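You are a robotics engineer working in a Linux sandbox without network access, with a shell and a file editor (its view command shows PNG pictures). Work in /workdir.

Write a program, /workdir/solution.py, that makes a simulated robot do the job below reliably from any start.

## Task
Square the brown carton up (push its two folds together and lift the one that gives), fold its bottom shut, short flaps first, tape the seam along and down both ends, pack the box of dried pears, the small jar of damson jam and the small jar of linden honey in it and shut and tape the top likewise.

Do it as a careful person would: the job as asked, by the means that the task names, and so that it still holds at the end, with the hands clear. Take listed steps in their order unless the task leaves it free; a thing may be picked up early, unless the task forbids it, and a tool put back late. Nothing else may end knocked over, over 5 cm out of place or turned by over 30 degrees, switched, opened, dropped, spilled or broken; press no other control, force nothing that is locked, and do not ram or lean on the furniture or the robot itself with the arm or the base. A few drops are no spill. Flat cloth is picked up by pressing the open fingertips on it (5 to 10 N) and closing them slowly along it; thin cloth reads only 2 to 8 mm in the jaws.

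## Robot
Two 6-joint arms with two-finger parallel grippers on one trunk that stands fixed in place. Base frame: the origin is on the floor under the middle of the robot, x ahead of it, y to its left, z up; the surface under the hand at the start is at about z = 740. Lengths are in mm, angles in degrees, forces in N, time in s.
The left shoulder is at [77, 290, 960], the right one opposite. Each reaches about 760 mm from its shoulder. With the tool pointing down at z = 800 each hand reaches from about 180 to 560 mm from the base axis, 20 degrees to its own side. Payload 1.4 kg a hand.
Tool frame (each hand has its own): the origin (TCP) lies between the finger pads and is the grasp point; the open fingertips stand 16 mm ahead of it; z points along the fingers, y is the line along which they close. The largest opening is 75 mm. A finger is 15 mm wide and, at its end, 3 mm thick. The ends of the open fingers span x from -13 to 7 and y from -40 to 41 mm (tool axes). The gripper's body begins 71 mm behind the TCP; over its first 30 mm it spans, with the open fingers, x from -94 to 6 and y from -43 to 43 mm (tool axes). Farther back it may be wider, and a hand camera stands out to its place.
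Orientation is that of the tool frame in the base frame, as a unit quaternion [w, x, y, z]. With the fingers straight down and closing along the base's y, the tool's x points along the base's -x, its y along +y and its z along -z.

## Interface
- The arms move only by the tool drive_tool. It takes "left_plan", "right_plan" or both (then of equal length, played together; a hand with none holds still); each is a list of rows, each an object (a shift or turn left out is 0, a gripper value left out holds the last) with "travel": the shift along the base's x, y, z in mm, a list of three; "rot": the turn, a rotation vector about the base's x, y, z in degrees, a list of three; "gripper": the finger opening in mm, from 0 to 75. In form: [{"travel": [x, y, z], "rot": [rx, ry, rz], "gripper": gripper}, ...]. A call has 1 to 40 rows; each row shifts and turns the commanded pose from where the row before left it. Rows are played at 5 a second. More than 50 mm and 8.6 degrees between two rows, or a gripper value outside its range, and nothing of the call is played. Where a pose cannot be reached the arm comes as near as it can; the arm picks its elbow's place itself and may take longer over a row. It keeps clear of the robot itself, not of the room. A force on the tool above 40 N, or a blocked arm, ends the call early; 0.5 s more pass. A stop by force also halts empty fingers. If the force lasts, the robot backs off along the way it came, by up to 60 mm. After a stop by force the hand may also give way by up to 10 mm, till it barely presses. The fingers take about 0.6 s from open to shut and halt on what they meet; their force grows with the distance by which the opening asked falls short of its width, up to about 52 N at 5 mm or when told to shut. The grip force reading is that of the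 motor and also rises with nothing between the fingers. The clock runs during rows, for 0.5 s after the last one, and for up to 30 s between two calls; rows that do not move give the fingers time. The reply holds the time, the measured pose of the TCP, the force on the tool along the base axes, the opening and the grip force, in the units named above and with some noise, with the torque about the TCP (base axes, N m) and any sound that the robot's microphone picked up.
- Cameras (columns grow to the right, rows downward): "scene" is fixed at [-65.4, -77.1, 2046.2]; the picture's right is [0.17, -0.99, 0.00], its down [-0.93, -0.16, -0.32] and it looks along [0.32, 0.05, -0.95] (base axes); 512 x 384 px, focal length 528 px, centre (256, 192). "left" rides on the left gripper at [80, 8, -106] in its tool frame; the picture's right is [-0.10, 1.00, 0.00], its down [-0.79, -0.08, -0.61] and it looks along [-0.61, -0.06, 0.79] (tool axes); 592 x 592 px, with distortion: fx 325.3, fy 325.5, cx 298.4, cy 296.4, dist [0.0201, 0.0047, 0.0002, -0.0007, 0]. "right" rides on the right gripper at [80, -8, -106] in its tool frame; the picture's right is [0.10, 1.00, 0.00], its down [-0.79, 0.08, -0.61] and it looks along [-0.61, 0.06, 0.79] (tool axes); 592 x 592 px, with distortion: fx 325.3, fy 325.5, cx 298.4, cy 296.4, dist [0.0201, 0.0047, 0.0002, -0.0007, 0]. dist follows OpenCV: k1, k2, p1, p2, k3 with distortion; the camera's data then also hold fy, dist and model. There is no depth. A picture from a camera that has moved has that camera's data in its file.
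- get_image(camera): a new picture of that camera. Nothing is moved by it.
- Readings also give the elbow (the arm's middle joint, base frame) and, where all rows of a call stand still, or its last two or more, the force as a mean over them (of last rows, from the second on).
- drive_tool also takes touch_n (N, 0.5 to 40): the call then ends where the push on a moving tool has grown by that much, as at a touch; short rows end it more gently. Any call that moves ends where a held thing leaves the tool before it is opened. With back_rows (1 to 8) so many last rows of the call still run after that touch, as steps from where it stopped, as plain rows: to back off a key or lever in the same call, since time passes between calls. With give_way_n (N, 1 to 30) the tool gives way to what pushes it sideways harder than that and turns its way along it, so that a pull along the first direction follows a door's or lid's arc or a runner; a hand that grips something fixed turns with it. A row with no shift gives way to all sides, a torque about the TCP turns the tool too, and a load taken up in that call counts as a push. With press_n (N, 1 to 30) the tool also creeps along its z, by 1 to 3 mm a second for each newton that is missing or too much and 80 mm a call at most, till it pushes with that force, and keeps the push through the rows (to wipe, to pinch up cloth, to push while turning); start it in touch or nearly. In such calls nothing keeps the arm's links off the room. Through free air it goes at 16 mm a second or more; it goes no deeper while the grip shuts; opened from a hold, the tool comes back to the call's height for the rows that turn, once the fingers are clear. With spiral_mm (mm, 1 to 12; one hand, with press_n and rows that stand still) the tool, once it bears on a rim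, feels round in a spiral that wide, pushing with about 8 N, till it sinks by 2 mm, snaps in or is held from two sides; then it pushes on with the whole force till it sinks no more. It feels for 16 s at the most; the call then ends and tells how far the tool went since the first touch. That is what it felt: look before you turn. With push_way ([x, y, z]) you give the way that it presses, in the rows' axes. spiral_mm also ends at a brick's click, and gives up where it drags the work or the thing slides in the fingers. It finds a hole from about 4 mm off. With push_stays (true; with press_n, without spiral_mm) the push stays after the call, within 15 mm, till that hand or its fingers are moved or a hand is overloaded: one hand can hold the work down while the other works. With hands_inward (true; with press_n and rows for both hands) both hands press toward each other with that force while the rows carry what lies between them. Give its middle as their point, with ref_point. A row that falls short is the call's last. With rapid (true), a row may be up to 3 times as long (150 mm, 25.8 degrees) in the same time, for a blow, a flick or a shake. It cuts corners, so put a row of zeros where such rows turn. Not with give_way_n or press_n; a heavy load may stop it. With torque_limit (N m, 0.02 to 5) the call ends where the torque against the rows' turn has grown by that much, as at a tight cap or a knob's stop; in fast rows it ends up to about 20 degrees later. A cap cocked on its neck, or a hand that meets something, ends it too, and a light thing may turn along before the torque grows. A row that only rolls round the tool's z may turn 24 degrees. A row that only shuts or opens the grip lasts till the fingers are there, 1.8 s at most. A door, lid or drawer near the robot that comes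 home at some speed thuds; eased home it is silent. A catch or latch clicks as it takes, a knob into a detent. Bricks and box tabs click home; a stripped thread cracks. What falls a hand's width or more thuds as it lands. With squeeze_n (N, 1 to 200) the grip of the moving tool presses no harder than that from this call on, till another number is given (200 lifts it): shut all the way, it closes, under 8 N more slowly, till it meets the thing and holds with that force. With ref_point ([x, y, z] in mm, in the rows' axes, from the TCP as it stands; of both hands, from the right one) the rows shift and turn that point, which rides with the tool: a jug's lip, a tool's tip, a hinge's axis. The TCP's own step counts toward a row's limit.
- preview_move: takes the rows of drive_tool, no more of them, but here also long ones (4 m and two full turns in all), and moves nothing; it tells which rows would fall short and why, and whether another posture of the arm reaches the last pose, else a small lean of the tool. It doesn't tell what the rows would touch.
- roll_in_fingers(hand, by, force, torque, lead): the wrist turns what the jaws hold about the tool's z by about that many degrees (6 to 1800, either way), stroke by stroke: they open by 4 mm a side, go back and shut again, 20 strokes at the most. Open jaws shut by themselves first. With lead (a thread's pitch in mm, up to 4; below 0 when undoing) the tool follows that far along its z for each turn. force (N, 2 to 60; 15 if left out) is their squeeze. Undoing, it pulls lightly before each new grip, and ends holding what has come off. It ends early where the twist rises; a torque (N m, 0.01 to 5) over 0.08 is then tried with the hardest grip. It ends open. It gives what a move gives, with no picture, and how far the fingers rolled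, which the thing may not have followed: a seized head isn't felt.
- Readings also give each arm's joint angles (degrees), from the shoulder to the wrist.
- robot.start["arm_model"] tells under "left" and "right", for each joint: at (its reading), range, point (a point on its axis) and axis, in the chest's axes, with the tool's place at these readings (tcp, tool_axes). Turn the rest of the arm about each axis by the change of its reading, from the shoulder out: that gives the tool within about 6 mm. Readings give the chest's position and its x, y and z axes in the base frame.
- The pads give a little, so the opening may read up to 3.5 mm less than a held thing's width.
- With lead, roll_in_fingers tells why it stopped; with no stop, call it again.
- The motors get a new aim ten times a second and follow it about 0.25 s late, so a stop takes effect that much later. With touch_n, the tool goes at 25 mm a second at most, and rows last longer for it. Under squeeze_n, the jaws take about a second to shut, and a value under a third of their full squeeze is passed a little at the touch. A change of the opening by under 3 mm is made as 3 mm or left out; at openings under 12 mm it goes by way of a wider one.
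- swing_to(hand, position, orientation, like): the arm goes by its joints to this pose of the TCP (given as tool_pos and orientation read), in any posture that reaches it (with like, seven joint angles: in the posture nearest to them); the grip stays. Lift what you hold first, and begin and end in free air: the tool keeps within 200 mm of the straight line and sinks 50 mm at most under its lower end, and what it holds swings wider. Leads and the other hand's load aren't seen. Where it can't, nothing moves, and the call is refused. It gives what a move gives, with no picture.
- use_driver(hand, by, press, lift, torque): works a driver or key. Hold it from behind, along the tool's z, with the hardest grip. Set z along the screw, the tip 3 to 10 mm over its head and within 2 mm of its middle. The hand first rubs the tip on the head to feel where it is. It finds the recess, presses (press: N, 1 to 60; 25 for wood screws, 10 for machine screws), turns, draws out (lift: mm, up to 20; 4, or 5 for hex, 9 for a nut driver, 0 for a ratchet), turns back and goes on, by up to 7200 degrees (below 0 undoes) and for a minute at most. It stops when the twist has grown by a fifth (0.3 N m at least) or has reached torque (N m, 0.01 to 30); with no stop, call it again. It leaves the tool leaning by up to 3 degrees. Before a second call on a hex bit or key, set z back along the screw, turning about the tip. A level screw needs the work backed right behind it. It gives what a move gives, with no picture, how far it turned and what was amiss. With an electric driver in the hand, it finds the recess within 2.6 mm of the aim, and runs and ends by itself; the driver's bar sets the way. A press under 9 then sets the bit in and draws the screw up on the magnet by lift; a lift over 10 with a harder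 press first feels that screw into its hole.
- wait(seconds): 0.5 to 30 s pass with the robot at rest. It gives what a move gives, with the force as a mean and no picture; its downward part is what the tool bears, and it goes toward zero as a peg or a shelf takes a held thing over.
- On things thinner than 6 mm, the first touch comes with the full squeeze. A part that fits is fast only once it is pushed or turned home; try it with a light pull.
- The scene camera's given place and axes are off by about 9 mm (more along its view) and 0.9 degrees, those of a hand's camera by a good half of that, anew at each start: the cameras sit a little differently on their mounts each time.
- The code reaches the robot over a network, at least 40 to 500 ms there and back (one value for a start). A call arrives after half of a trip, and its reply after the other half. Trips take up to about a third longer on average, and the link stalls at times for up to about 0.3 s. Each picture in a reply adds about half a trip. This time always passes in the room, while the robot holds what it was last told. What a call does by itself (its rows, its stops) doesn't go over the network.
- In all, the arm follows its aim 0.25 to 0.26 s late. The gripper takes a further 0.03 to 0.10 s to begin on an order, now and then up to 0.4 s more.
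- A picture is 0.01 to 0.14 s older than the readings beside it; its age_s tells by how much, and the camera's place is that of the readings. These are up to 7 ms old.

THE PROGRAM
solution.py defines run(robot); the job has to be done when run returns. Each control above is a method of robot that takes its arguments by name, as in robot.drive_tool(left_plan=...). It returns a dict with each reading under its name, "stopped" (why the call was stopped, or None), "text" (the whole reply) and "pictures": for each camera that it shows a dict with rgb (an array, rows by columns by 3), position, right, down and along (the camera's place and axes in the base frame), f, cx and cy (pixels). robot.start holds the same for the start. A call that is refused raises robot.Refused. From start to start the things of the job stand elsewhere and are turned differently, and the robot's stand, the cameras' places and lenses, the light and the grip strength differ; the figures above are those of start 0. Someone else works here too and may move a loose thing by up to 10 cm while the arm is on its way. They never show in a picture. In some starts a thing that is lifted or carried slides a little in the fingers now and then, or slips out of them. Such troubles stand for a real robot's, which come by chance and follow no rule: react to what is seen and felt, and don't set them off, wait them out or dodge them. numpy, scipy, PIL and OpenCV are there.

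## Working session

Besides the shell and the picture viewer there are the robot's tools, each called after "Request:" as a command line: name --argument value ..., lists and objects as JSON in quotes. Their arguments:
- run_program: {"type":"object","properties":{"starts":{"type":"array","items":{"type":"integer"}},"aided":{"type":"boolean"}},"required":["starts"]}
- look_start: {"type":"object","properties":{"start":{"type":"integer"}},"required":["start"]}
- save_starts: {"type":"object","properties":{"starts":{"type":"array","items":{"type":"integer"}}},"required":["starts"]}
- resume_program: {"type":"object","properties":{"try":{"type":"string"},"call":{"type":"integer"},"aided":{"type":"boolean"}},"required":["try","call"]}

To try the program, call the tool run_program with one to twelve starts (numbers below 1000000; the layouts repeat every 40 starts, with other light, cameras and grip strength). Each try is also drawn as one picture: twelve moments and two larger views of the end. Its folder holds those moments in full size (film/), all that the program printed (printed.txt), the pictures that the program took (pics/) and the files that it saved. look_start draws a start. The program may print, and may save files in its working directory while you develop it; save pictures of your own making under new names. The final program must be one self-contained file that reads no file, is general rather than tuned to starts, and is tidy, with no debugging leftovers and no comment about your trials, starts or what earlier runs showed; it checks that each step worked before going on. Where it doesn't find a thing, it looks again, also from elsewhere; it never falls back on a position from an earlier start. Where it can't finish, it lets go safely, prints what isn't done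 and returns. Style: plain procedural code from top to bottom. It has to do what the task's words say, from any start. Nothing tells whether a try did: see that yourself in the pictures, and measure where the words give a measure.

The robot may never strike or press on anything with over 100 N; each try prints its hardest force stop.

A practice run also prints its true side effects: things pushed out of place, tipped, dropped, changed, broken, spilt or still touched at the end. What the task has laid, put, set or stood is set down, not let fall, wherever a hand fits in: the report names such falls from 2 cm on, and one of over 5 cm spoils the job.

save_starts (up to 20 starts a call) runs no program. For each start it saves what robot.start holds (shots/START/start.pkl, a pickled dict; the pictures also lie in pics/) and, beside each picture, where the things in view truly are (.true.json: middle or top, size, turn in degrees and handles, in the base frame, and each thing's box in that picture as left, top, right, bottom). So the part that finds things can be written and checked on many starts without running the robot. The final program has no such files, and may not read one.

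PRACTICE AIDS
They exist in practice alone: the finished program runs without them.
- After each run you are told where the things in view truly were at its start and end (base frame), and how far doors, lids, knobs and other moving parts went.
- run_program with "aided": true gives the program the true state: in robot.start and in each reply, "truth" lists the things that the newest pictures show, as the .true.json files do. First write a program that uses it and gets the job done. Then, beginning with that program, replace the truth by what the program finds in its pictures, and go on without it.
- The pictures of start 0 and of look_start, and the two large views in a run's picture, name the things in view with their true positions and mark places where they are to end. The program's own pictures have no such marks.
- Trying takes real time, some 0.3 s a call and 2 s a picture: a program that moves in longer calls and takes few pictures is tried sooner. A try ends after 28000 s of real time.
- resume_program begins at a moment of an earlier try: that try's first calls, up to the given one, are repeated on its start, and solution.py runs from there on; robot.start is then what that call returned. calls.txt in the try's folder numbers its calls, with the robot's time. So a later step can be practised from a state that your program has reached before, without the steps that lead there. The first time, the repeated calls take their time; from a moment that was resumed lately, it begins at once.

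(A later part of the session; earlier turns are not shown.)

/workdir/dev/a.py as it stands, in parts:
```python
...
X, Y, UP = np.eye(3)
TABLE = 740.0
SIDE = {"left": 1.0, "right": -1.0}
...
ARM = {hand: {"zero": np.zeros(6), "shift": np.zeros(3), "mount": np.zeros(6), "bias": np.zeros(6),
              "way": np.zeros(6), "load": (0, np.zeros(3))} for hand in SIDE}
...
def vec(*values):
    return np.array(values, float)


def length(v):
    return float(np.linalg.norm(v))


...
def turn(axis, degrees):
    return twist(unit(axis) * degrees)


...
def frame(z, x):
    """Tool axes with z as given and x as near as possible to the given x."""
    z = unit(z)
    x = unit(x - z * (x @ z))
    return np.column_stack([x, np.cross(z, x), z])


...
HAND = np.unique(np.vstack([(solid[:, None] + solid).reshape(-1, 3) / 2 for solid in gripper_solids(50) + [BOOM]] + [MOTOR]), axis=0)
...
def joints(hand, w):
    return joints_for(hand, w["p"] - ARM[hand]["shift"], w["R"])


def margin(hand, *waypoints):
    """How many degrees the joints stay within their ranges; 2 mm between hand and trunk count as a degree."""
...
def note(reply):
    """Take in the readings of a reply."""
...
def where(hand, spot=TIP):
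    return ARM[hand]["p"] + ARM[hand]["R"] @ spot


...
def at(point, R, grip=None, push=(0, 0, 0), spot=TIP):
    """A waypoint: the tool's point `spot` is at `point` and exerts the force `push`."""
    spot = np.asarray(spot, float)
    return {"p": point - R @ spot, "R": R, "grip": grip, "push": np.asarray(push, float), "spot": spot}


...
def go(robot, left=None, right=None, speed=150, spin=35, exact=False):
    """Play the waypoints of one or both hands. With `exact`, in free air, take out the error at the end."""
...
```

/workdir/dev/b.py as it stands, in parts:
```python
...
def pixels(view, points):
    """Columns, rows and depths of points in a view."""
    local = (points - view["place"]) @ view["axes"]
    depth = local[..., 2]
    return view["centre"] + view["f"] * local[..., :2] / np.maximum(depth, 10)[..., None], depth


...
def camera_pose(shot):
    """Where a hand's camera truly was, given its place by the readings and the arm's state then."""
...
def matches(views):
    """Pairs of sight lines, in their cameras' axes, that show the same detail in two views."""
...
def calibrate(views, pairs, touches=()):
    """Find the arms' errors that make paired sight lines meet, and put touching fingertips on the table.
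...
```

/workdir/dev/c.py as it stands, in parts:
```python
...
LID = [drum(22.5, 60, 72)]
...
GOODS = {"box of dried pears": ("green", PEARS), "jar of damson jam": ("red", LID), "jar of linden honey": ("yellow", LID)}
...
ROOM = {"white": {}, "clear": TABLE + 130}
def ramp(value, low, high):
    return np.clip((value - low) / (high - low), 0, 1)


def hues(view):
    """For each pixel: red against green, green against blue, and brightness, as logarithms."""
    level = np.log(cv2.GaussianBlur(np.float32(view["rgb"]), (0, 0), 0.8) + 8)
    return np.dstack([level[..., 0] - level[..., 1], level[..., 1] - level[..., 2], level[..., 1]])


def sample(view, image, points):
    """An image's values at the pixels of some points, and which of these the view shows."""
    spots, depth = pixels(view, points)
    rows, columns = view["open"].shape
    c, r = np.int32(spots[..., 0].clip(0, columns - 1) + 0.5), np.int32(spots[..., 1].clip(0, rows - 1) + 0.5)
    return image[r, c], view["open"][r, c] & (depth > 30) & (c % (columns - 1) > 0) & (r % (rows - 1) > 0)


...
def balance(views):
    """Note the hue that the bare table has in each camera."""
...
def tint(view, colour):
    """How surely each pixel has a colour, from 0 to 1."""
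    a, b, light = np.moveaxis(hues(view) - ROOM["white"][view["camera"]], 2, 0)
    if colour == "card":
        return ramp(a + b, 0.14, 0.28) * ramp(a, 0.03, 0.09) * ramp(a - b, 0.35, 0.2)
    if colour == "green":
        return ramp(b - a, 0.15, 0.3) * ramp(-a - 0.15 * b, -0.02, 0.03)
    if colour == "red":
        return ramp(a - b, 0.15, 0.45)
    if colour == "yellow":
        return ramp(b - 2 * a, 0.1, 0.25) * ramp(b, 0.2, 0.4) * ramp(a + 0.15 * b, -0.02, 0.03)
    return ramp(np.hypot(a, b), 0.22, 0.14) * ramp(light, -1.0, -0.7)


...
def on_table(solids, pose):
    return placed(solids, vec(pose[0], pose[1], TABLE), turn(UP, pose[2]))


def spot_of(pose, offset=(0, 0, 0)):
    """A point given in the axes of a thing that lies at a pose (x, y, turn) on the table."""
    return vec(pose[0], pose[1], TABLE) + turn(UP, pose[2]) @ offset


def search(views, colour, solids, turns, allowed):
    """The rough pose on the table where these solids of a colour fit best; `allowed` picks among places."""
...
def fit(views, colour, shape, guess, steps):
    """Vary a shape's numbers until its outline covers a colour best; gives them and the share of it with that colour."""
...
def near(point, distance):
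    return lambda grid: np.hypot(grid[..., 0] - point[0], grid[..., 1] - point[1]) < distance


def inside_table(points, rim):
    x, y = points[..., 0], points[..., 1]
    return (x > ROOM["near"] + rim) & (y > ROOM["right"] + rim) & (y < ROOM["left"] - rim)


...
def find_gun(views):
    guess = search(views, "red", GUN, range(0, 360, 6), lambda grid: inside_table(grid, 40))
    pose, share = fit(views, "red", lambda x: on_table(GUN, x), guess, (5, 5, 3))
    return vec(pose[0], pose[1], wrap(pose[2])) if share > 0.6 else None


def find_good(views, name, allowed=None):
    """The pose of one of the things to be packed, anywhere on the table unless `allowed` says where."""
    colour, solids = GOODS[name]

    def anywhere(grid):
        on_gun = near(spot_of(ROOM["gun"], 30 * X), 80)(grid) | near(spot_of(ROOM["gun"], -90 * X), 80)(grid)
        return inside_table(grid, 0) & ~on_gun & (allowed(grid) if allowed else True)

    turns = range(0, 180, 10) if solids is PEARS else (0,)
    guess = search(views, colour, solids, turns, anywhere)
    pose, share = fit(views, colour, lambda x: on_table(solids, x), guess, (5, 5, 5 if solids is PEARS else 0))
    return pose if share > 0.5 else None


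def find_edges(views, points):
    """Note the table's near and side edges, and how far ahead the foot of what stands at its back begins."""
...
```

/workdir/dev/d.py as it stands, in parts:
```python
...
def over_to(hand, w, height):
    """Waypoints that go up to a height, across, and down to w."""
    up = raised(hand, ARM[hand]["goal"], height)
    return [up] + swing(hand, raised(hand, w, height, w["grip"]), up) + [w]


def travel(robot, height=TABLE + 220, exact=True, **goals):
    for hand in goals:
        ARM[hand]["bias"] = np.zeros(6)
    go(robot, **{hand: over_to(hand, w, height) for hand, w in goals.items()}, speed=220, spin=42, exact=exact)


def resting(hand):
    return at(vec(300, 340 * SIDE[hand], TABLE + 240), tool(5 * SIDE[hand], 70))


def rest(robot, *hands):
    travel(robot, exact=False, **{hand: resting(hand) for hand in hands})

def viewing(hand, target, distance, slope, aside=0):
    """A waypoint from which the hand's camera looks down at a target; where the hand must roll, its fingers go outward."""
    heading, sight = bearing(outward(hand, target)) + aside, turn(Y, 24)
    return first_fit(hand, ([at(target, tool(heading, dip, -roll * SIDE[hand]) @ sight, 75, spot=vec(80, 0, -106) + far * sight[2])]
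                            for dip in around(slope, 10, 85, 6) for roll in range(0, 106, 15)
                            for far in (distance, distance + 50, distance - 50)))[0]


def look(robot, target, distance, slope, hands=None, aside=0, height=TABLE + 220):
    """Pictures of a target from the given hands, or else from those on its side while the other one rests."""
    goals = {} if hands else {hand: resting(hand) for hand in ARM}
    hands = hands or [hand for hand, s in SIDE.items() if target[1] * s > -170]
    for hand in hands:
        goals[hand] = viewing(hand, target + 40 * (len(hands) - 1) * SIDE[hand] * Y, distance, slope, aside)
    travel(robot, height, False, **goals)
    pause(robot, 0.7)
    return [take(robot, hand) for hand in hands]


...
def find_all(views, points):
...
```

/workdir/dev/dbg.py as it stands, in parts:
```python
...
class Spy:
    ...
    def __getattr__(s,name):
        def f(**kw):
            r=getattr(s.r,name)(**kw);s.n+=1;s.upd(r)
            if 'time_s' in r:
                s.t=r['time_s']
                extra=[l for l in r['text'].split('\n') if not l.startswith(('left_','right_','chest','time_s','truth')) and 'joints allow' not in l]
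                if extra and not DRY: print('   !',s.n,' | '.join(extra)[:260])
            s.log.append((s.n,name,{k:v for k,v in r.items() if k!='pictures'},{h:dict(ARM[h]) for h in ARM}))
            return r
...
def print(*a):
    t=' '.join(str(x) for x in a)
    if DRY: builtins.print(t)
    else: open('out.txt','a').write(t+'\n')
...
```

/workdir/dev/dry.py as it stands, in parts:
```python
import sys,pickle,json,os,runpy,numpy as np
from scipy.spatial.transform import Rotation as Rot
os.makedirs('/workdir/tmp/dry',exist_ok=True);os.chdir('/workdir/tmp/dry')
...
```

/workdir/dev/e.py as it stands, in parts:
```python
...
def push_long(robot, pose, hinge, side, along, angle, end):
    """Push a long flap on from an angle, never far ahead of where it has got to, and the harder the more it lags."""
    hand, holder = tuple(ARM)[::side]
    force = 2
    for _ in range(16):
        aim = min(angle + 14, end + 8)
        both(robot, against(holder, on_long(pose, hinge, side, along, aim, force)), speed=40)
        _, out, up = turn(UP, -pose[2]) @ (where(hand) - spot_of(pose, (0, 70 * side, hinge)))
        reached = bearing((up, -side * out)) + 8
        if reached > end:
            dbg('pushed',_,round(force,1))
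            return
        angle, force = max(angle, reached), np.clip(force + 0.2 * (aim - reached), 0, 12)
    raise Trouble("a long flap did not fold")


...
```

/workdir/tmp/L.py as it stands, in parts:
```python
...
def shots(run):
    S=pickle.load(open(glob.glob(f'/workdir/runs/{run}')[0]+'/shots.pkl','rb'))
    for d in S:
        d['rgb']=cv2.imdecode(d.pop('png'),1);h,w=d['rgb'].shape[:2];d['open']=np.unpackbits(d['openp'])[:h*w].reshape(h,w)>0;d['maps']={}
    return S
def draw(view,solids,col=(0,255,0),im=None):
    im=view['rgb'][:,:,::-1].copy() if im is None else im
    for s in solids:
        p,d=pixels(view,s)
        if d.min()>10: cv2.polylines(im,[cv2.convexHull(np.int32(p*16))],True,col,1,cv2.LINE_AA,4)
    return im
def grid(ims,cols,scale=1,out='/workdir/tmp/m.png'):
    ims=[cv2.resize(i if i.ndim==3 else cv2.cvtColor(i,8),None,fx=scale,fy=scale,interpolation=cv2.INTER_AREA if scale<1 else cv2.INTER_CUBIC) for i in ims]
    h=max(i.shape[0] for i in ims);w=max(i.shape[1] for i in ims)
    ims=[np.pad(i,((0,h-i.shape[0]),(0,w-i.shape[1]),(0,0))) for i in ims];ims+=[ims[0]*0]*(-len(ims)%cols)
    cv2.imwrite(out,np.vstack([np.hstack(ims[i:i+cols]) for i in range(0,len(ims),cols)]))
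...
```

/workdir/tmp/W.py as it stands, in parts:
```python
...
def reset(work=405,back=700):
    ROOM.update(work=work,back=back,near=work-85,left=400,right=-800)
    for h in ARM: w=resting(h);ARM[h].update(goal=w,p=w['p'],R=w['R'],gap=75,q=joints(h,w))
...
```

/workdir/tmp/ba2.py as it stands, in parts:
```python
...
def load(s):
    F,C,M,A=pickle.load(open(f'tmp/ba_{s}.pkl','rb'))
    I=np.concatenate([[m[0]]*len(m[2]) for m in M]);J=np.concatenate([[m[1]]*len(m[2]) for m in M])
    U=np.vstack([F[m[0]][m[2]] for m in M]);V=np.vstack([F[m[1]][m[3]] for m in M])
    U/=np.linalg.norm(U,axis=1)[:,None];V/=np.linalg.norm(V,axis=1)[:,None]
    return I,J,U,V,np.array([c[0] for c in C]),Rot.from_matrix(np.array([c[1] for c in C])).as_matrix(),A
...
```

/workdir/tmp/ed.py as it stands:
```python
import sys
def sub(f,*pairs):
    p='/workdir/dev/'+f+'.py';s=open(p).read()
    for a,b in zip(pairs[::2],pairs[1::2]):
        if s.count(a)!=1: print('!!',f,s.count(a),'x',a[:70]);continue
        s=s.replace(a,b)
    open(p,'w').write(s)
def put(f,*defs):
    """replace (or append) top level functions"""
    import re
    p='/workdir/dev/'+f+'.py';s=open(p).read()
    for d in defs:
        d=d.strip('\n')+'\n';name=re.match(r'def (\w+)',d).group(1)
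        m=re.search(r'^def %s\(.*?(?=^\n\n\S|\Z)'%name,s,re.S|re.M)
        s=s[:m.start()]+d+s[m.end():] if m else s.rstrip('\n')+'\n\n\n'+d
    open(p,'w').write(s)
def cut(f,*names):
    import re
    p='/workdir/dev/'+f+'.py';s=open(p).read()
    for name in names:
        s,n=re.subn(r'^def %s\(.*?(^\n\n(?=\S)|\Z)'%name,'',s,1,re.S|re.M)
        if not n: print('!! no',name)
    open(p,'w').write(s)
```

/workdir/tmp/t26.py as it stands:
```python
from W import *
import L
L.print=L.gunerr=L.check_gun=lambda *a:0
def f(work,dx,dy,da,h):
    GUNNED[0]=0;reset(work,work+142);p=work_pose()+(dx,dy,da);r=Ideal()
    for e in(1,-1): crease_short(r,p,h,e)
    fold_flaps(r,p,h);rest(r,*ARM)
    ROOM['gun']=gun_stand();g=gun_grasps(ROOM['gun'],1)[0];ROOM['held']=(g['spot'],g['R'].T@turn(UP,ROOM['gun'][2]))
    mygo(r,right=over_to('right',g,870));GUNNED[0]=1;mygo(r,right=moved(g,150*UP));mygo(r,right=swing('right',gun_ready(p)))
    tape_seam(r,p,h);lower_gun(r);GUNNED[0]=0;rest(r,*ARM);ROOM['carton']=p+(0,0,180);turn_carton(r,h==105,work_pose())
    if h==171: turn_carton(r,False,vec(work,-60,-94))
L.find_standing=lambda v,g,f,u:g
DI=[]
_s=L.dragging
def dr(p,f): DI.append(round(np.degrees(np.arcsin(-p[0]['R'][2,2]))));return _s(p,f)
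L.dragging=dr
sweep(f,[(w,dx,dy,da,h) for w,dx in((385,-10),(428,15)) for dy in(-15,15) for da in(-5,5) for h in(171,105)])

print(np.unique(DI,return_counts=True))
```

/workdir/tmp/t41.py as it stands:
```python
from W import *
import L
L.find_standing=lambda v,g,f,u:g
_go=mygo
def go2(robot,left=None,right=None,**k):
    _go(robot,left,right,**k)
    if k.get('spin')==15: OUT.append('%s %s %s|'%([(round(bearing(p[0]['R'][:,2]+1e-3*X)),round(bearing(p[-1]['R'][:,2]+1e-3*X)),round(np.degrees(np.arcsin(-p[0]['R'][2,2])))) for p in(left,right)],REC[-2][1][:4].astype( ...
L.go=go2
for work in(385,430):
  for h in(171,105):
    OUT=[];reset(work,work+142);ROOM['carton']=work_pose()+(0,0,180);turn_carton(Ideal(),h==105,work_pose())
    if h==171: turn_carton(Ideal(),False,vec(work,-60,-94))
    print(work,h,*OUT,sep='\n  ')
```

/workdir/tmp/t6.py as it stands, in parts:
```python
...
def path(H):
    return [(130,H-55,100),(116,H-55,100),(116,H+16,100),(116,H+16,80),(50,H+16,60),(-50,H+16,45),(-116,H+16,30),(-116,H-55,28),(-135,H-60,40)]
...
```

```bash
cd /workdir/tmp && cat > t42.py <<'E'
from W import *
def ap(a,b): return cKDTree(HAND@a['R'].T+a['p']).query(HAND@b['R'].T+b['p'])[0].min()
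for work in(385,430):
  for h in(171,105):
   for y in(-70,20):
    reset(work,work+142);o=[]
    for aside in(-20,0,20):
        g={hand:viewing(hand,vec(work,y,TABLE+.8*h)+40*s*Y,420,56,aside) for hand,s in SIDE.items()};o.append(round(ap(*g.values())))
        if aside==-20: t=[(w['p'].round(),joints(k,w).round()) for k,w in g.items()]
    print(work,h,y,o,*t[0],*t[1])
for tg,d,sl in((vec(400,-105,740),380,43),(vec(400,-35,790),400,42)):
    print([round(ap(*[viewing(hand,tg+40*s*Y,d,sl,a) for hand,s in SIDE.items()])) for a in(0,22,-22)])
E
python3 t42.py
```

```text
385 171 -70 [230, 219, 146] [ 345.  128. 1056.] [ 5. 14. 90. 77. 39. 36.] [ 274. -152. 1088.] [ 18. -11.  93.  79.  76.  50.]
385 171 20 [149, 222, 234] [ 301.  187. 1066.] [ 23.  -7.  91.  77.  78. -32.] [ 283.  -81. 1088.] [31. -0. 84. 77. 76. 52.]
385 105 -70 [153, 88, 66] [ 356.  105. 1023.] [13. 23. 80. 78. 49. 29.] [ 277. -130. 1040.] [37.  3. 87. 81. 94. 26.]
385 105 20 [67, 25, 154] [ 324.  151. 1040.] [ 31.   9.  80.  82.  86. -26.] [ 284.  -66. 1040.] [41.  9. 80. 78. 88. 33.]
430 171 -70 [205, 210, 135] [ 389.  108. 1072.] [ 9. 23. 72. 81. 44. 46.] [ 317. -146. 1088.] [17. -3. 86. 78. 76. 52.]
430 171 20 [225, 212, 224] [ 356.  206. 1056.] [-10.  11.  93.  79.  39.  32.] [ 324.  -75. 1088.] [28.  7. 76. 78. 77. 54.]
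430 105 -70 [179, 105, 196] [ 393.  103. 1023.] [12. 29. 71. 79. 49. 33.] [ 321. -132. 1040.] [27.  6. 84. 78. 88. 33.]
430 105 20 [182, 104, 181] [ 373.  185. 1023.] [-2. 19. 85. 79. 49. 27.] [ 327.  -60. 1040.] [37. 18. 70. 80. 88. 33.]
[95, 101, 99]
[131, 129, 128]
```

```bash
cd /workdir/tmp && python3 - <<'E'
from ed import *
put('d','''
def travel(robot, height=TABLE + 220, exact=True, **goals):
    """Bring one or both hands to their goals by way of a height; where they would meet, the left one makes way."""
    paths = {hand: over_to(hand, w, height) for hand, w in goals.items()}
    if len(paths) == 2 and any(crowded(*[path[:i][-1] for path in paths.values()]) for i in range(1, 16)):
        for hand, w in (("left", resting("left")), ("right", goals["right"]), ("left", goals["left"])):
            travel(robot, height, exact, **{hand: w})
        return
    for hand in goals:
        ARM[hand]["bias"] = np.zeros(6)
    go(robot, **paths, speed=220, spin=42, exact=exact)
''')
sub('d','def travel(','''def crowded(one, other):
    """Whether two hands at these waypoints are close together."""
    return cdist(*(HAND @ w["R"].T + w["p"] for w in (one, other))).min() < 50


def travel(''','''    travel(robot, height, False, **goals)
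''','''    if len(hands) == 2 and crowded(*goals.values()):
        hands, goals["left"] = ["right"], resting("left")
    travel(robot, height, False, **goals)
''')
sub('a','from scipy.spatial.transform','from scipy.spatial.distance import cdist\nfrom scipy.spatial.transform')
E
python3 t41.py | cut -c1-80 | grep -o "\] \[.*" | head -8; python3 t26.py; cut -c1-200 ../runs/076_start16/out.txt; cat > t43.py <<'E'
from L import *
S=shots('076_start16');V=S[:16]
for h in ARM: ARM[h].update(S[0]['arm'][h])
balance(V);pairs=matches(V);pts=calibrate(V,pairs);print(len(pairs[0]),None if pts is None else len(pts),[ARM[h]['zero'] for h in ARM])
for v in V: v['place'],v['axes']=camera_pose(v)
print(find_all(V,pts),ROOM)
print({n:(t['centre'],t['yaw']) for n,t in S[15]['truth'].items() if 'wall' not in n and 'flap' not in n and 'centre' in t})
grid([v['rgb'][:,:,::-1] for v in V],6,0.36)
E
python3 t43.py
```

```text
] [11  8 54 61] [ 6 29 53 66]|
] [11  8 54 61] [ 6 29 53 66]|
] [21 21 55 62] [26 23 54 66]|
] [21 30 43 61] [17 31 43 61]|
] [26 42 54 67] [25 12 53 66]|
] [26 42 54 67] [25 12 53 66]|
] [22 36 55 62] [14 37 54 66]|
] [ 6 10 50 69] [13 25 50 60]|
shut_left:147 [ 11  31  24  69  85 148 999] hh(385, -10, -15, 5, 171)
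(array([58, 66, 74, 82]), array([ 10,  70, 242,  48]))
Trouble in finding the things: the carton, the tape gun or a thing to be packed was not found.
102 survey line 849 L e0,0,0 F-2,-1,-2 g0 R e0,0,0 F-2,-1,-1 g0 
Trouble in finding the things: the carton, the tape gun or a thing to be packed was not found.
212 survey line 849 L e0,0,0 F-1,0,-1 g0 R e0,0,0 F-3,0,-2 g0 
Trouble in finding the things: the carton, the tape gun or a thing to be packed was not found.
322 survey line 849 L e0,0,0 F-2,-1,-2 g0 R e0,0,0 F-2,0,-2 g0 
FAILED finding the things
END call 330 t=596 cpu=147
1033 644 [array([ 0.3,  0.1,  0.1,  4.9,  1.3, -2.6]), array([ 0.2,  0.1, -0.1, -1.7,  0.7,  1.7])]
False {'white': {'right': array([0. , 0.1, 5.3], dtype=float32), 'left': array([0. , 0.1, 5.4], dtype=float32)}, 'clear': 870.0, 'near': np.float64(344.0), 'left': np.float64(312.0), 'right': -800.0, 'back': np.float64(778.446141548458), 'gun': array([ 651.2, -628.6,    7. ]), 'flat': array([ 526.5, -338.6, -125.8]), 'box of dried pears': array([670.1,  40.2, 155.6]), 'jar of damson jam': array([496.3, -44.6,   0. ]), 'jar of linden honey': None}
{'box of dried pears': ([673.0, 39.0, 770.0], -23.0), 'small jar of damson jam': ([499.0, -45.0, 776.0], 69.0), 'small jar of linden honey': ([589.0, -78.0, 776.0], -34.0), 'folded blue t-shirt': ([530.0, 594.0, 750.0], -91.0), 'brown carton': ([576.0, -281.0, 742.0], -128.0), 'folded green t-shirt': ([527.0, 590.0, 771.0], -89.0), 'red tape gun': ([658.0, -640.0, 769.0], 4.0)}
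```

View /workdir/tmp/m.png

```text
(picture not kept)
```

```bash
cd /workdir/tmp && cat >> t43.py <<'E'
ims=[]
for v in V:
    P=vec(589,-78,812);p,d=pixels(v,P);val,sh=sample(v,v['rgb'],P[None])
    if sh[0]:
        print(val[0],(sample(v,hues(v),P[None])[0][0]-ROOM['white'][v['camera']]).round(2).tolist(),end='; ')
        c=lambda im:cv2.getRectSubPix(im,(80,80),tuple(map(float,p)))
        ims.append(np.vstack([c(draw(v,on_table(LID,(589,-78,0)))),c(cv2.cvtColor(np.uint8(255*tint(v,'yellow')),8))]))
print(search(V,'yellow',LID,(0,),lambda g:inside_table(g,0)),fit(V,'yellow',lambda x:on_table(LID,x),(589,-78,0),(5,5,0)))
grid(ims,8,1.6)
E
python3 t43.py | tail -1 | sed 's/00000[0-9]*//g; s/99999[0-9]*//g'
```

```text
[224 200 125] [0.07, 0.34, -0.05]; [206 197 179] [0.02, 0.01, -0.1]; [158 140  97] [0.07, 0.23, -0.28]; [215 190 114] [0.1, 0.38, -0.09]; [254 254 189] [-0.02, 0.2, 0.25]; [132 108  65] [0.15, 0.36, -0.61]; [138 122  89] [0.1, 0.20, -0.51]; [170 154  99] [0.07, 0.33, -0.23]; [164 149 110] [0.05, 0.2, -0.25]; [250 226 144] [0.07, 0.34, 0.07]; [252 241 161] [0.01, 0.31, 0.2]; [576. -64.   0.] (array([585.5, -75. ,   0. ]), np.float64(0.43704623384886))
```

View /workdir/tmp/m.png

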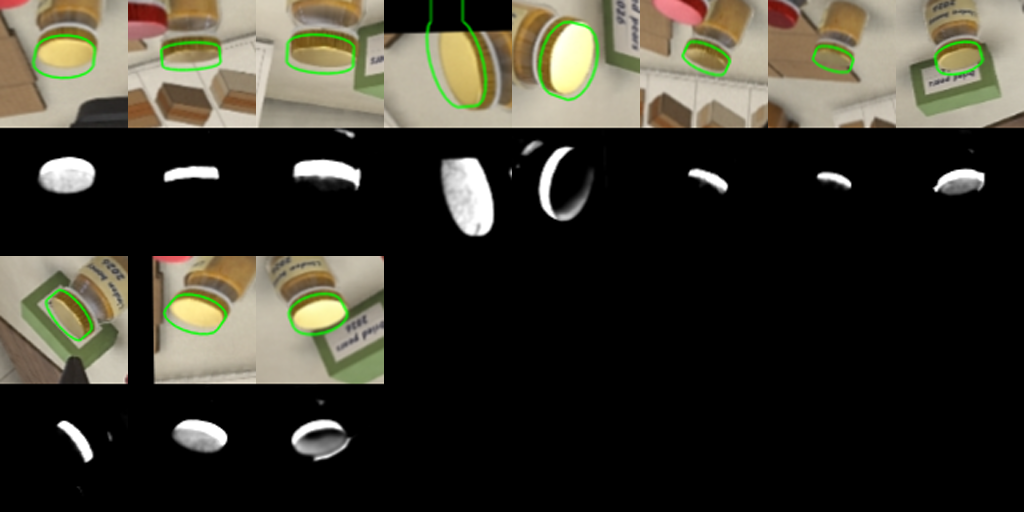

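```bash
cd /workdir/tmp && cat > t44.py <<'E'
from L import *
import L
def yel(view):
    a, b, light = np.moveaxis(hues(view) - ROOM["white"][view["camera"]], 2, 0)
    return ramp(b - 2 * a, 0.03, 0.16) * ramp(b, 0.1, 0.26) * np.maximum(ramp(a + 0.15 * b, -0.02, 0.03), view["rgb"][..., 0] > 245)
ims=[]
for s in range(40):
    for c in('left','right'):
        T={t['name']:t for t in json.load(open(f'/workdir/shots/{s}/pics/000_{c}.true.json'))['things']};t=T.get('small jar of linden honey')
        if not t: continue
        box=[v for k,v in t.items() if 'box' in k or 'pic' in k][0]
        if min(box[:2])<3 or max(box[2:])>589 or box[3]>380: continue
        rgb=cv2.imread(f'/workdir/shots/{s}/pics/000_{c}.png')[:,:,::-1].copy();J=json.load(open(f'/workdir/shots/{s}/pics/000_{c}.json'))
        P=pickle.load(open(f'/workdir/shots/{s}/start.pkl','rb'))['pictures'][c]
        v=dict(camera=c,rgb=rgb,f=P['f'],centre=vec(P['cx'],P['cy']),place=vec(*P['position']),axes=np.column_stack([P[k] for k in('right','down','along')]),open=rgb.max(2)>90);balance([v])
        m=((box[0]+box[2])/2,(box[1]+box[3])/2);n=int(max(box[2]-box[0],box[3]-box[1])*1.2);cr=lambda im:cv2.resize(cv2.getRectSubPix(im,(n,n),m),(70,70))
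        ims.append(np.vstack([cr(rgb[:,:,::-1].copy())]+[cr(cv2.cvtColor(np.uint8(255*x),8)) for x in(tint(v,'yellow'),yel(v))]));break
grid(ims[:34],17,1);print(len(ims))
E
python3 t44.py
```

```text
Traceback (most recent call last):
  File "/workdir/tmp/t44.py", line 11, in <module>
    box=[v for k,v in t.items() if 'box' in k or 'pic' in k][0]
        ~~~~~~~~~~~~~~~~~~~~~~~~~~~~~~~~~~~~~~~~~~~~~~~~~~~~^^^
IndexError: list index out of range
```

View /workdir/tmp/m.png

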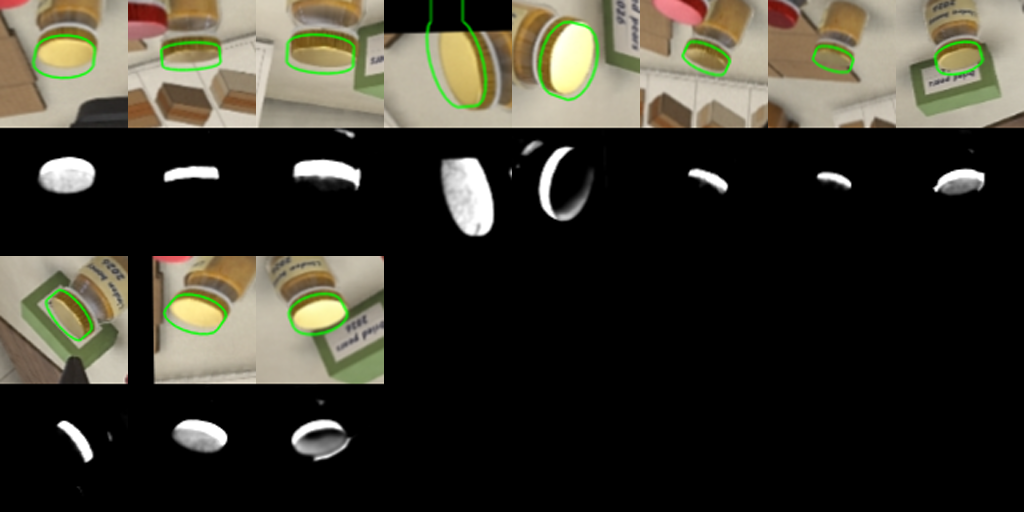

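```bash
cd /workdir/tmp && python3 - <<'E'
from ed import *
sub('c','ramp(b - 2 * a, 0.1, 0.25) * ramp(b, 0.2, 0.4) * ramp(a + 0.15 * b, -0.02, 0.03)','ramp(b - 2 * a, 0.04, 0.17) * ramp(b, 0.12, 0.28) * np.maximum(ramp(a + 0.15 * b, -0.02, 0.03), view["rgb"][..., 0] > 245)')
E
cat > R.py <<'E'
# regression: R.py pattern [names]  -> errors of find_good on survey views and on pick views
from L import *
import L
SH=[];_f=L.fit
def f(*a):
    r=_f(*a);SH.append(r[1]);return r
L.fit=f
names=[n for n in GOODS if any(k in n for k in sys.argv[2:])] or list(GOODS)
for d in sorted(glob.glob(f'../runs/{sys.argv[1]}')):
    S=shots(d[8:])
    if len(S)<16 or S[0].get('by',['look_round'])[-1] not in('look_round','<listcomp>'): continue
    V=S[:16]
    for h in ARM: ARM[h].update(S[-1]['arm'][h])
    for v in V: v['place'],v['axes']=camera_pose(v)
    balance(V);find_edges(V,np.zeros((1,3)));ROOM['gun']=find_gun(V);o=[]
    for n in names:
        tr=lambda v:vec(*next(t for k,t in v['truth'].items() if k.endswith(n))['centre'])
        e=lambda p,v:('--' if p is None else '%d'%length((p-tr(v))[:2]))+'/%d'%(100*SH[-1])
        o+=[n[-5:],e(find_good(V,n),V[-1])]
        for v in S[16:]:
            if v['camera']=='left' and v.get('by',[''])[-1] in('pick','park') and length((v['arm']['left']['p']-tr(v))[:2])<70: o.append(e(find_good([v],n,near(tr(v),130)),v))
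    print(d[8:],*o,flush=True)
E
python3 R.py '076*'
```

```text
076_start0 pears 4/92 4/94 5/97 n jam 2/94 3/96 5/93 honey 3/66
076_start11 pears 2/94 2/98 1/99 n jam 1/95 1/99 1/93 honey 0/97 2/96 2/91
076_start16 pears 3/66 n jam 2/86 honey 4/59
076_start25 pears 5/74 2/94 4/96 n jam 3/94 2/97 4/96 honey 4/92 3/93 4/93
076_start36 pears 3/81 3/95 2/94 n jam 6/80 10/82 4/83 honey 2/87 2/91 2/84
076_start8 pears 6/84 4/90 4/92 n jam 3/91 honey 5/82 3/90 4/91
```

```bash
cd /workdir && for s in 25 11; do sed -n '/MARK m1/,/MARK m2/p' runs/076_start$s/out.txt | cut -c1-200; echo; done; sed -n '/MARK m2/,/MARK m3/p' runs/076_start0/out.txt | cut -c1-170
```

```text
MARK m1 call 89 t=143 C[281, -49, 742] y-80 t0
113 lying [387 -33 -94  91] 0.96  C[390, -34, 742] y-94 t0 lw89
Trouble in squaring the carton up: the right hand cannot reach [239. -23. 903.].
113 stand_up line 1129 travel line 735 go line 279 L e4,0,6 F2,-1,2 g75 R e2,1,3 F1,0,2 g75 C[390, -34, 742] y-94 t0 lw89
125 lying [388 -33 -94  90] 0.96  C[390, -34, 742] y-94 t0 lw89
Trouble in squaring the carton up: the right hand cannot reach [239. -22. 903.].
125 stand_up line 1129 travel line 735 go line 279 L e4,-2,5 F0,2,1 g75 R e-3,10,1 F2,0,3 g75 C[390, -34, 742] y-94 t0 lw89
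137 lying [389 -33 -94  89] 0.96  C[390, -34, 742] y-94 t0 lw89
149 stood L e3,0,2 F-1,0,-1 g75 R e-2,-1,3 F0,1,-2 g40 C[323, -91, 861] y-62 t90 lw83
153 standing [390 -64 -62  83] 0.98 err [ 0.1  1.3 -0.3] 
MARK m2 call 154 t=277 C[323, -91, 861] y-62 t90 lw83

MARK m1 call 93 t=154 
118 lying [407 -34 -94  -1] 0.99  C[408, -34, 742] y-94 t0
   ! 128 stops so far: 1 | stopped in row 19 (right hand): the arm was blocked (hand on something outside); the commanded pose is now the measured one
Trouble in squaring the carton up: a move was stopped (stopped in row 19 (right hand): the arm was blocked (hand on something outside); the commanded pose is now the measured one).
128 stand_up line 1121 square_up line 1082 both line 1066 go line 286 L e0,0,0 F1,3,2 g0 R e0,0,0 F-1,-3,0 g0 C[408, -35, 747] y-94 t3
   ! 129 stops so far: 1
   ! 130 stops so far: 1
   ! 131 stops so far: 1
   ! 132 stops so far: 1
   ! 133 stops so far: 1
   ! 134 stops so far: 1
   ! 135 stops so far: 1
   ! 136 stops so far: 1
   ! 137 stops so far: 1
   ! 138 stops so far: 1
140 lying [409 -39 -93  -1] 0.99  C[409, -39, 742] y-93 t0
   ! 141 stops so far: 1
   ! 142 stops so far: 1
   ! 145 stops so far: 1
   ! 146 stops so far: 1
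   ! 147 stops so far: 1
   ! 148 stops so far: 1
   ! 149 stops so far: 1
   ! 150 stops so far: 1
   ! 151 stops so far: 1
   ! 152 stops so far: 1
   ! 153 stops so far: 1
   ! 154 stops so far: 1
   ! 155 stops so far: 1
   ! 156 stops so far: 1
158 lying [397 -36 -93  82] 0.98  C[398, -37, 742] y-94 t0 lw82
   ! 159 stops so far: 1
   ! 160 stops so far: 1
   ! 161 stops so far: 1
   ! 162 stops so far: 1
   ! 163 stops so far: 1
   ! 164 stops so far: 1
   ! 165 stops so far: 1
   ! 166 stops so far: 1
   ! 167 stops so far: 1
   ! 168 stops so far: 1
   ! 169 stops so far: 1
   ! 170 stops so far: 1
170 stood L e-3,0,-2 F1,0,1 g75 R e1,5,0 F-1,0,-2 g40 C[350, -107, 861] y-58 t90 lw76
   ! 171 stops so far: 1
   ! 172 stops so far: 1
174 standing [421 -83 -58  76] 0.97 err [ 3.3  0.2 -0.1] 
   ! 175 stops so far: 1
MARK m2 call 175 t=338 C[350, -107, 861] y-58 t90 lw76

MARK m2 call 122 t=272 C[349, -96, 861] y-59 t90 lw82
126 standing [415 -67 -58  82] 0.98 err [ 0.8 -0.1  0.9] 
131 pinched 2.7 L e0,0,2 F1,0,2 g75 R e1,0,-2 F2,0,3 g3 C[347, -111, 861] y-54 t90 lw84
140 standing [408 -71 -54  85] 0.95 err [ 1.3  0.4 -0. ] 
145 pinched 2.7 L e0,0,0 F0,-2,1 g75 R e-1,0,-2 F1,1,4 g3 C[353, -108, 862] y-51 t90 rb29 lw85
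154 standing [417 -68 -50  86] 0.99 err [1.6 0.  0.9] 
159 shifted L e0,1,0 F2,0,1 g75 R e2,0,1 F3,2,1 g3 C[352, -113, 861] y-58 t90 lb29 rb29 lw86
165 standing [417 -80 -58  87] 0.98 err [ 1.4 -0.5 -0.2] 
168 shorts L e0,3,-1 F1,-1,4 g72 R e3,-4,5 F0,-2,7 g0 C[353, -113, 861] y-59 t90 lb114 rb106 lw87
173 rolled L e-2,1,-2 F1,3,12 g5 R e-3,-2,0 F0,1,1 g0 C[350, -116, 862] y-57 t90 Kb46 lb100 rb96 ft2 lw87
177 beside L e-2,1,-2 F-1,3,9 g5 R e0,-1,2 F1,0,2 g0 C[349, -116, 862] y-57 t90 Kb47 lb99 rb96 ft3 lw87
185 pushed -33.16182705897069 8.3 L e-1,0,-1 F4,1,3 g5 R e-2,-4,-8 F-1,-1,7 g0 C[354, -116, 862] y-56 t90 Kb41 fb62 lb95 rb88 lw87
191 pushed 29.623349975968026 4.5 L e-3,-3,0 F2,0,4 g4 R e-2,-1,-1 F3,0,5 g0 C[349, -119, 861] y-57 t90 Kb40 fb84 lb95 rb89 lw87
192 right shut L e-2,-2,-1 F2,0,2 g4 R e-1,-1,0 F2,0,10 g0 C[349, -119, 861] y-57 t90 Kb40 fb90 lb95 rb90 lw87
193 out L e3,0,16 F2,2,10 g3 R e0,-1,0 F2,0,8 g0 C[353, -109, 861] y-66 t90 fb90 lb90 rb90 ft4 lw89
   ! 194 stopped in row 7 (left hand): the held thing left the tool; the commanded pose is now the measured one
199 pushed -55.79280839169633 1.0 L e-2,3,-2 F0,1,2 g0 R e1,0,0 F1,1,8 g0 C[355, -109, 861] y-66 t90 Kb10 fb90 lb89 rb89 ft3 lw89
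200 left shut L e-3,5,-10 F-1,1,9 g0 R e1,0,0 F3,1,7 g0 C[355, -109, 861] y-66 t90 Kb8 fb90 lb103 rb90 ft3 lw89
206 standing [428 -76 -65  89] 0.98 err [1.  0.7 0.1] 
MARK m3 call 207 t=472 C[361, -106, 861] y-65 t90 Kb8 fb51 lb87 rb86 lw88
```

```bash
cd /workdir && sed -i "s/'chest','time_s','truth'))/'chest','time_s','truth','stops so far'))/" dev/dbg.py && sed -i "s/dbg('pushed',_,round(force,1))/dbg('pushed',round(force,1))/" dev/e.py && sed -i 's/return pose if share > 0.5 else None/return pose if share > 0.42 else None/' dev/c.py && grep -H " lying" runs/076*/out.txt | cut -c6-100; cat lg.py; python3 lg.py 076_start11 106 114;  python3 lg.py 076_start11 125 128; python3 lg.py 076_start11 147 152; cd tmp; cat > t45.py <<'E'
from L import *
for x in(370,385,400,420):
    pose=vec(x,-33,-94);A=turn(UP,90+pose[2]);o=[]
    for dip in(28,35,42,50,58):
        ws=[at(spot_of(pose,121*Y)+A@vec(d-241,0,145.5)+l*UP,A@turn(Y,dip)@frame(X,-Y)) for d,l in((-16,8),(12,0))];o.append([round(margin('right',w)) for w in ws])
        if dip==35: q=joints('right',ws[0])
    print(x,o,q)
E
python3 t45.py
```

```text
076_start0/out.txt:108 lying [396 -39 -95  92] 0.98  C[398, -40, 742] y-95 t0 lw90
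076_start11/out.txt:118 lying [407 -34 -94  -1] 0.99  C[408, -34, 742] y-94 t0
076_start11/out.txt:140 lying [409 -39 -93  -1] 0.99  C[409, -39, 742] y-93 t0
076_start11/out.txt:158 lying [397 -36 -93  82] 0.98  C[398, -37, 742] y-94 t0 lw82
076_start25/out.txt:113 lying [387 -33 -94  91] 0.96  C[390, -34, 742] y-94 t0 lw89
076_start25/out.txt:125 lying [388 -33 -94  90] 0.96  C[390, -34, 742] y-94 t0 lw89
076_start25/out.txt:137 lying [389 -33 -94  89] 0.96  C[390, -34, 742] y-94 t0 lw89
076_start36/out.txt:120 lying [432 -43 -92  79] 0.98  C[434, -43, 742] y-92 t0 lw81
076_start8/out.txt:108 lying [406 -34 -90   1] 0.98  C[413, -36, 742] y-90 t0
076_start8/out.txt:126 lying [395 -32 -88  89] 0.97  C[397, -33, 742] y-89 t0 lw88
# lg.py run first last [hands]: compact log
import sys;sys.path.insert(0,'/workdir/tmp')
from L import *
L=pickle.load(open(sorted(glob.glob(f'/workdir/runs/{sys.argv[1]}*'))[0]+'/log.pkl','rb'))
for n,name,r,A in L:
    if int(sys.argv[2])<=n<=int(sys.argv[3]):
        o=[str(n)]
        if 'time_s' in r:
            o.append('t%d'%r['time_s']);ARM.update(A);note(r)
            for h in ARM:
                if len(sys.argv)>4 and h[0] not in sys.argv[4]: continue
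                a=ARM[h];g=a['goal'];f=lambda v:'('+','.join('%d'%round(x) for x in v)+')'
                o.append('%s %s e%s F%s g%d'%(h[0].upper(),f(where(h,g['spot'])),f(where(h,g['spot'])-g['p']-g['R']@g['spot']),f(a['force']),a['gap']))
        else: o.append('pic')
        for t in r.get('truth',[]):
            if t['name']=='brown carton': o.append('C%s %d t%s'%([int(x) for x in t['centre']],t['yaw'],t.get('tilt')))
        print(*o)
106 pic C[409, -38, 742] -95 t0
107 t185 L (412,86,750) e(0,0,-4) F(1,0,1) g0 R (389,-295,752) e(-2,0,-2) F(0,1,1) g0 C[409, -38, 742] -95 t0
108 t187 L (410,87,749) e(-2,1,-5) F(3,-1,-3) g0 R (390,-295,753) e(-1,0,-1) F(-4,1,0) g0 C[409, -38, 742] -95 t0
109 t188 L (410,87,750) e(-2,1,-4) F(0,-1,-3) g0 R (391,-295,753) e(0,0,-1) F(-2,0,0) g0 C[409, -38, 742] -95 t0
110 t189 L (410,87,752) e(-2,1,-2) F(0,-1,-2) g0 R (391,-295,753) e(0,0,-1) F(-3,0,1) g0 C[409, -38, 742] -95 t0
111 t191 L (411,67,747) e(1,0,5) F(-3,1,2) g0 R (392,-278,745) e(0,-2,3) F(-4,-2,1) g0 C[408, -33, 742] -94 t0
112 t200 L (412,67,747) e(1,-1,5) F(-4,10,5) g0 R (393,-263,833) e(-1,-23,-4) F(-1,-9,0) g0 C[407, -31, 767] -95 t15
113 t201 L (412,67,747) e(1,-1,5) F(-3,8,4) g0 R (393,-261,841) e(-1,-21,4) F(0,-8,1) g0 C[407, -30, 770] -95 t16
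114 t205 L (416,85,754) e(4,-3,7) F(3,-1,-2) g0 R (389,-297,746) e(-2,0,-1) F(3,1,-1) g0 C[408, -34, 742] -94 t0
125 t222 L (410,87,751) e(-2,-1,-3) F(2,1,-1) g0 R (391,-292,749) e(0,1,1) F(-3,0,2) g0 C[408, -34, 742] -94 t0
126 t224 L (412,86,755) e(0,-2,1) F(2,0,-1) g0 R (392,-292,749) e(1,1,1) F(-2,0,1) g0 C[408, -34, 742] -94 t0
127 t225 L (413,67,746) e(2,-3,4) F(-2,1,2) g0 R (390,-284,740) e(-2,-9,5) F(-3,-2,2) g0 C[408, -35, 742] -94 t0
128 t230 L (414,65,746) e(3,-4,4) F(1,3,2) g0 R (394,-280,758) e(-1,-42,-79) F(-1,-3,0) g0 C[408, -35, 747] -94 t3
147 t261 L (408,83,751) e(-2,-1,-3) F(3,0,-2) g0 R (397,-295,747) e(0,2,-1) F(3,0,-2) g0 C[409, -39, 742] -93 t0
148 t262 L (411,83,756) e(1,-1,2) F(2,-1,-2) g0 R (397,-295,747) e(0,2,-1) F(2,0,-1) g0 C[409, -39, 742] -93 t0
149 t264 L (412,69,745) e(2,3,3) F(-3,2,2) g0 R (403,-279,743) e(5,-1,7) F(-4,-1,1) g0 C[410, -33, 742] -93 t0
150 t273 L (414,64,743) e(4,-2,1) F(-3,5,1) g0 R (403,-249,830) e(4,-6,-7) F(0,-4,0) g0 C[406, -37, 742] -93 t0
151 t274 L (414,65,743) e(4,-1,1) F(-1,4,0) g0 R (402,-242,840) e(3,1,3) F(0,-5,-2) g0 C[405, -37, 743] -93 t0
152 t281 L (417,70,742) e(7,4,0) F(1,4,0) g0 R (407,-53,853) e(1,-15,9) F(-4,-7,0) g0 C[402, -38, 749] -94 t4
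370 [[-7, -7], [-7, -1], [-6, 0], [0, 3], [5, 8]] [ 85.1  21.4 114.3  42.9 145.   -1.6]
385 [[-6, -1], [-7, 3], [-4, 7], [1, 10], [7, 15]] [ 82.5  20.9 115.2  38.9 144.8  -6.1]
400 [[-3, 7], [1, 9], [2, 14], [7, 17], [12, 21]] [ 80.   20.5 115.9  35.1 144.6 -10.4]
420 [[4, 13], [8, 19], [11, 23], [15, 27], [20, 30]] [ 76.7  20.3 116.4  30.2 143.9 -16. ]
```

```bash
cd /workdir/tmp && cat > t46.py <<'E'
from L import *
for d in sorted(glob.glob('../runs/'+sys.argv[1])):
    Lg=pickle.load(open(d+'/log.pkl','rb'));prev=None
    for n,name,r,A in Lg:
        if 'time_s' not in r: continue
        ARM.update(A);note(r);g=ARM['left']['goal'];cur=[where(h) for h in ARM],ARM['left']['R'],ARM['right']['R'],ARM['left']['force']
        if name=='drive_tool' and 3.9<length(g['push'][:2])<4.1 and g['p'][2]<770 and ARM['right']['goal']['p'][2]>820:
            print(d[8:],n,'OK ' if length(where('left')-where('right'))<332 else 'no ',round(length(where('left')-where('right'))),'Lz %.1f->%.1f'%(prev[0][0][2]-740,cur[0][0][2]-740),'Ldip %.0f->%.0f'%tuple(np.degrees(np.arcsin(-x[1][2,2])) for x in(prev,cur)),'Lx_z %.0f'%np.degrees(prev[1][2,0]),'Rz %.1f'%(prev[0][1][2]-740),'Fz',prev[3][2],cur[3][2],'gap0',round(length(prev[0][0]-prev[0][1])))
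        prev=cur
E
python3 t46.py '0[57][0-6]*'
```

```text
051_start4 144 OK  318 Lz 1.1->1.2 Ldip 46->45 Lx_z 1 Rz 6.5 Fz 5.1 2.1 gap0 353
051_start4 145 OK  319 Lz 1.2->1.1 Ldip 45->45 Lx_z -1 Rz 94.4 Fz 2.1 1.3 gap0 318
076_start0 100 OK  324 Lz 1.7->1.9 Ldip 46->46 Lx_z 1 Rz 3.6 Fz 6.1 3.4 gap0 355
076_start0 101 OK  322 Lz 1.9->1.9 Ldip 46->46 Lx_z -1 Rz 88.9 Fz 3.4 2.4 gap0 324
076_start11 112 no  342 Lz 7.5->7.0 Ldip 45->45 Lx_z -0 Rz 5.5 Fz 1.9 5.0 gap0 346
076_start11 113 no  342 Lz 7.0->6.8 Ldip 45->45 Lx_z -0 Rz 93.3 Fz 5.0 4.2 gap0 342
076_start11 128 no  346 Lz 5.9->6.4 Ldip 45->45 Lx_z -1 Rz 0.4 Fz 1.7 2.1 gap0 352
076_start11 150 OK  325 Lz 5.1->2.9 Ldip 46->46 Lx_z -1 Rz 2.8 Fz 2.2 1.0 gap0 348
076_start11 151 OK  322 Lz 2.9->2.7 Ldip 46->46 Lx_z -1 Rz 89.6 Fz 1.0 0.3 gap0 325
076_start25 105 OK  323 Lz 2.1->2.4 Ldip 45->45 Lx_z 1 Rz 3.9 Fz 5.0 2.5 gap0 353
076_start25 106 OK  321 Lz 2.4->2.2 Ldip 45->45 Lx_z -0 Rz 89.4 Fz 2.5 3.2 gap0 323
076_start36 112 OK  327 Lz 3.2->3.0 Ldip 45->45 Lx_z -0 Rz 4.1 Fz 1.7 1.4 gap0 351
076_start36 113 OK  323 Lz 3.0->2.9 Ldip 45->45 Lx_z -1 Rz 90.9 Fz 1.4 2.4 gap0 327
076_start8 102 no  337 Lz 6.5->6.2 Ldip 45->45 Lx_z -1 Rz 8.1 Fz 2.0 3.8 gap0 344
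076_start8 103 no  337 Lz 6.2->6.2 Ldip 45->45 Lx_z -1 Rz 97.4 Fz 3.8 3.0 gap0 337
076_start8 118 OK  320 Lz 3.3->1.7 Ldip 45->46 Lx_z -1 Rz 4.7 Fz 0.6 1.3 gap0 342
076_start8 119 OK  318 Lz 1.7->1.5 Ldip 46->46 Lx_z -1 Rz 89.3 Fz 1.3 0.1 gap0 320
```

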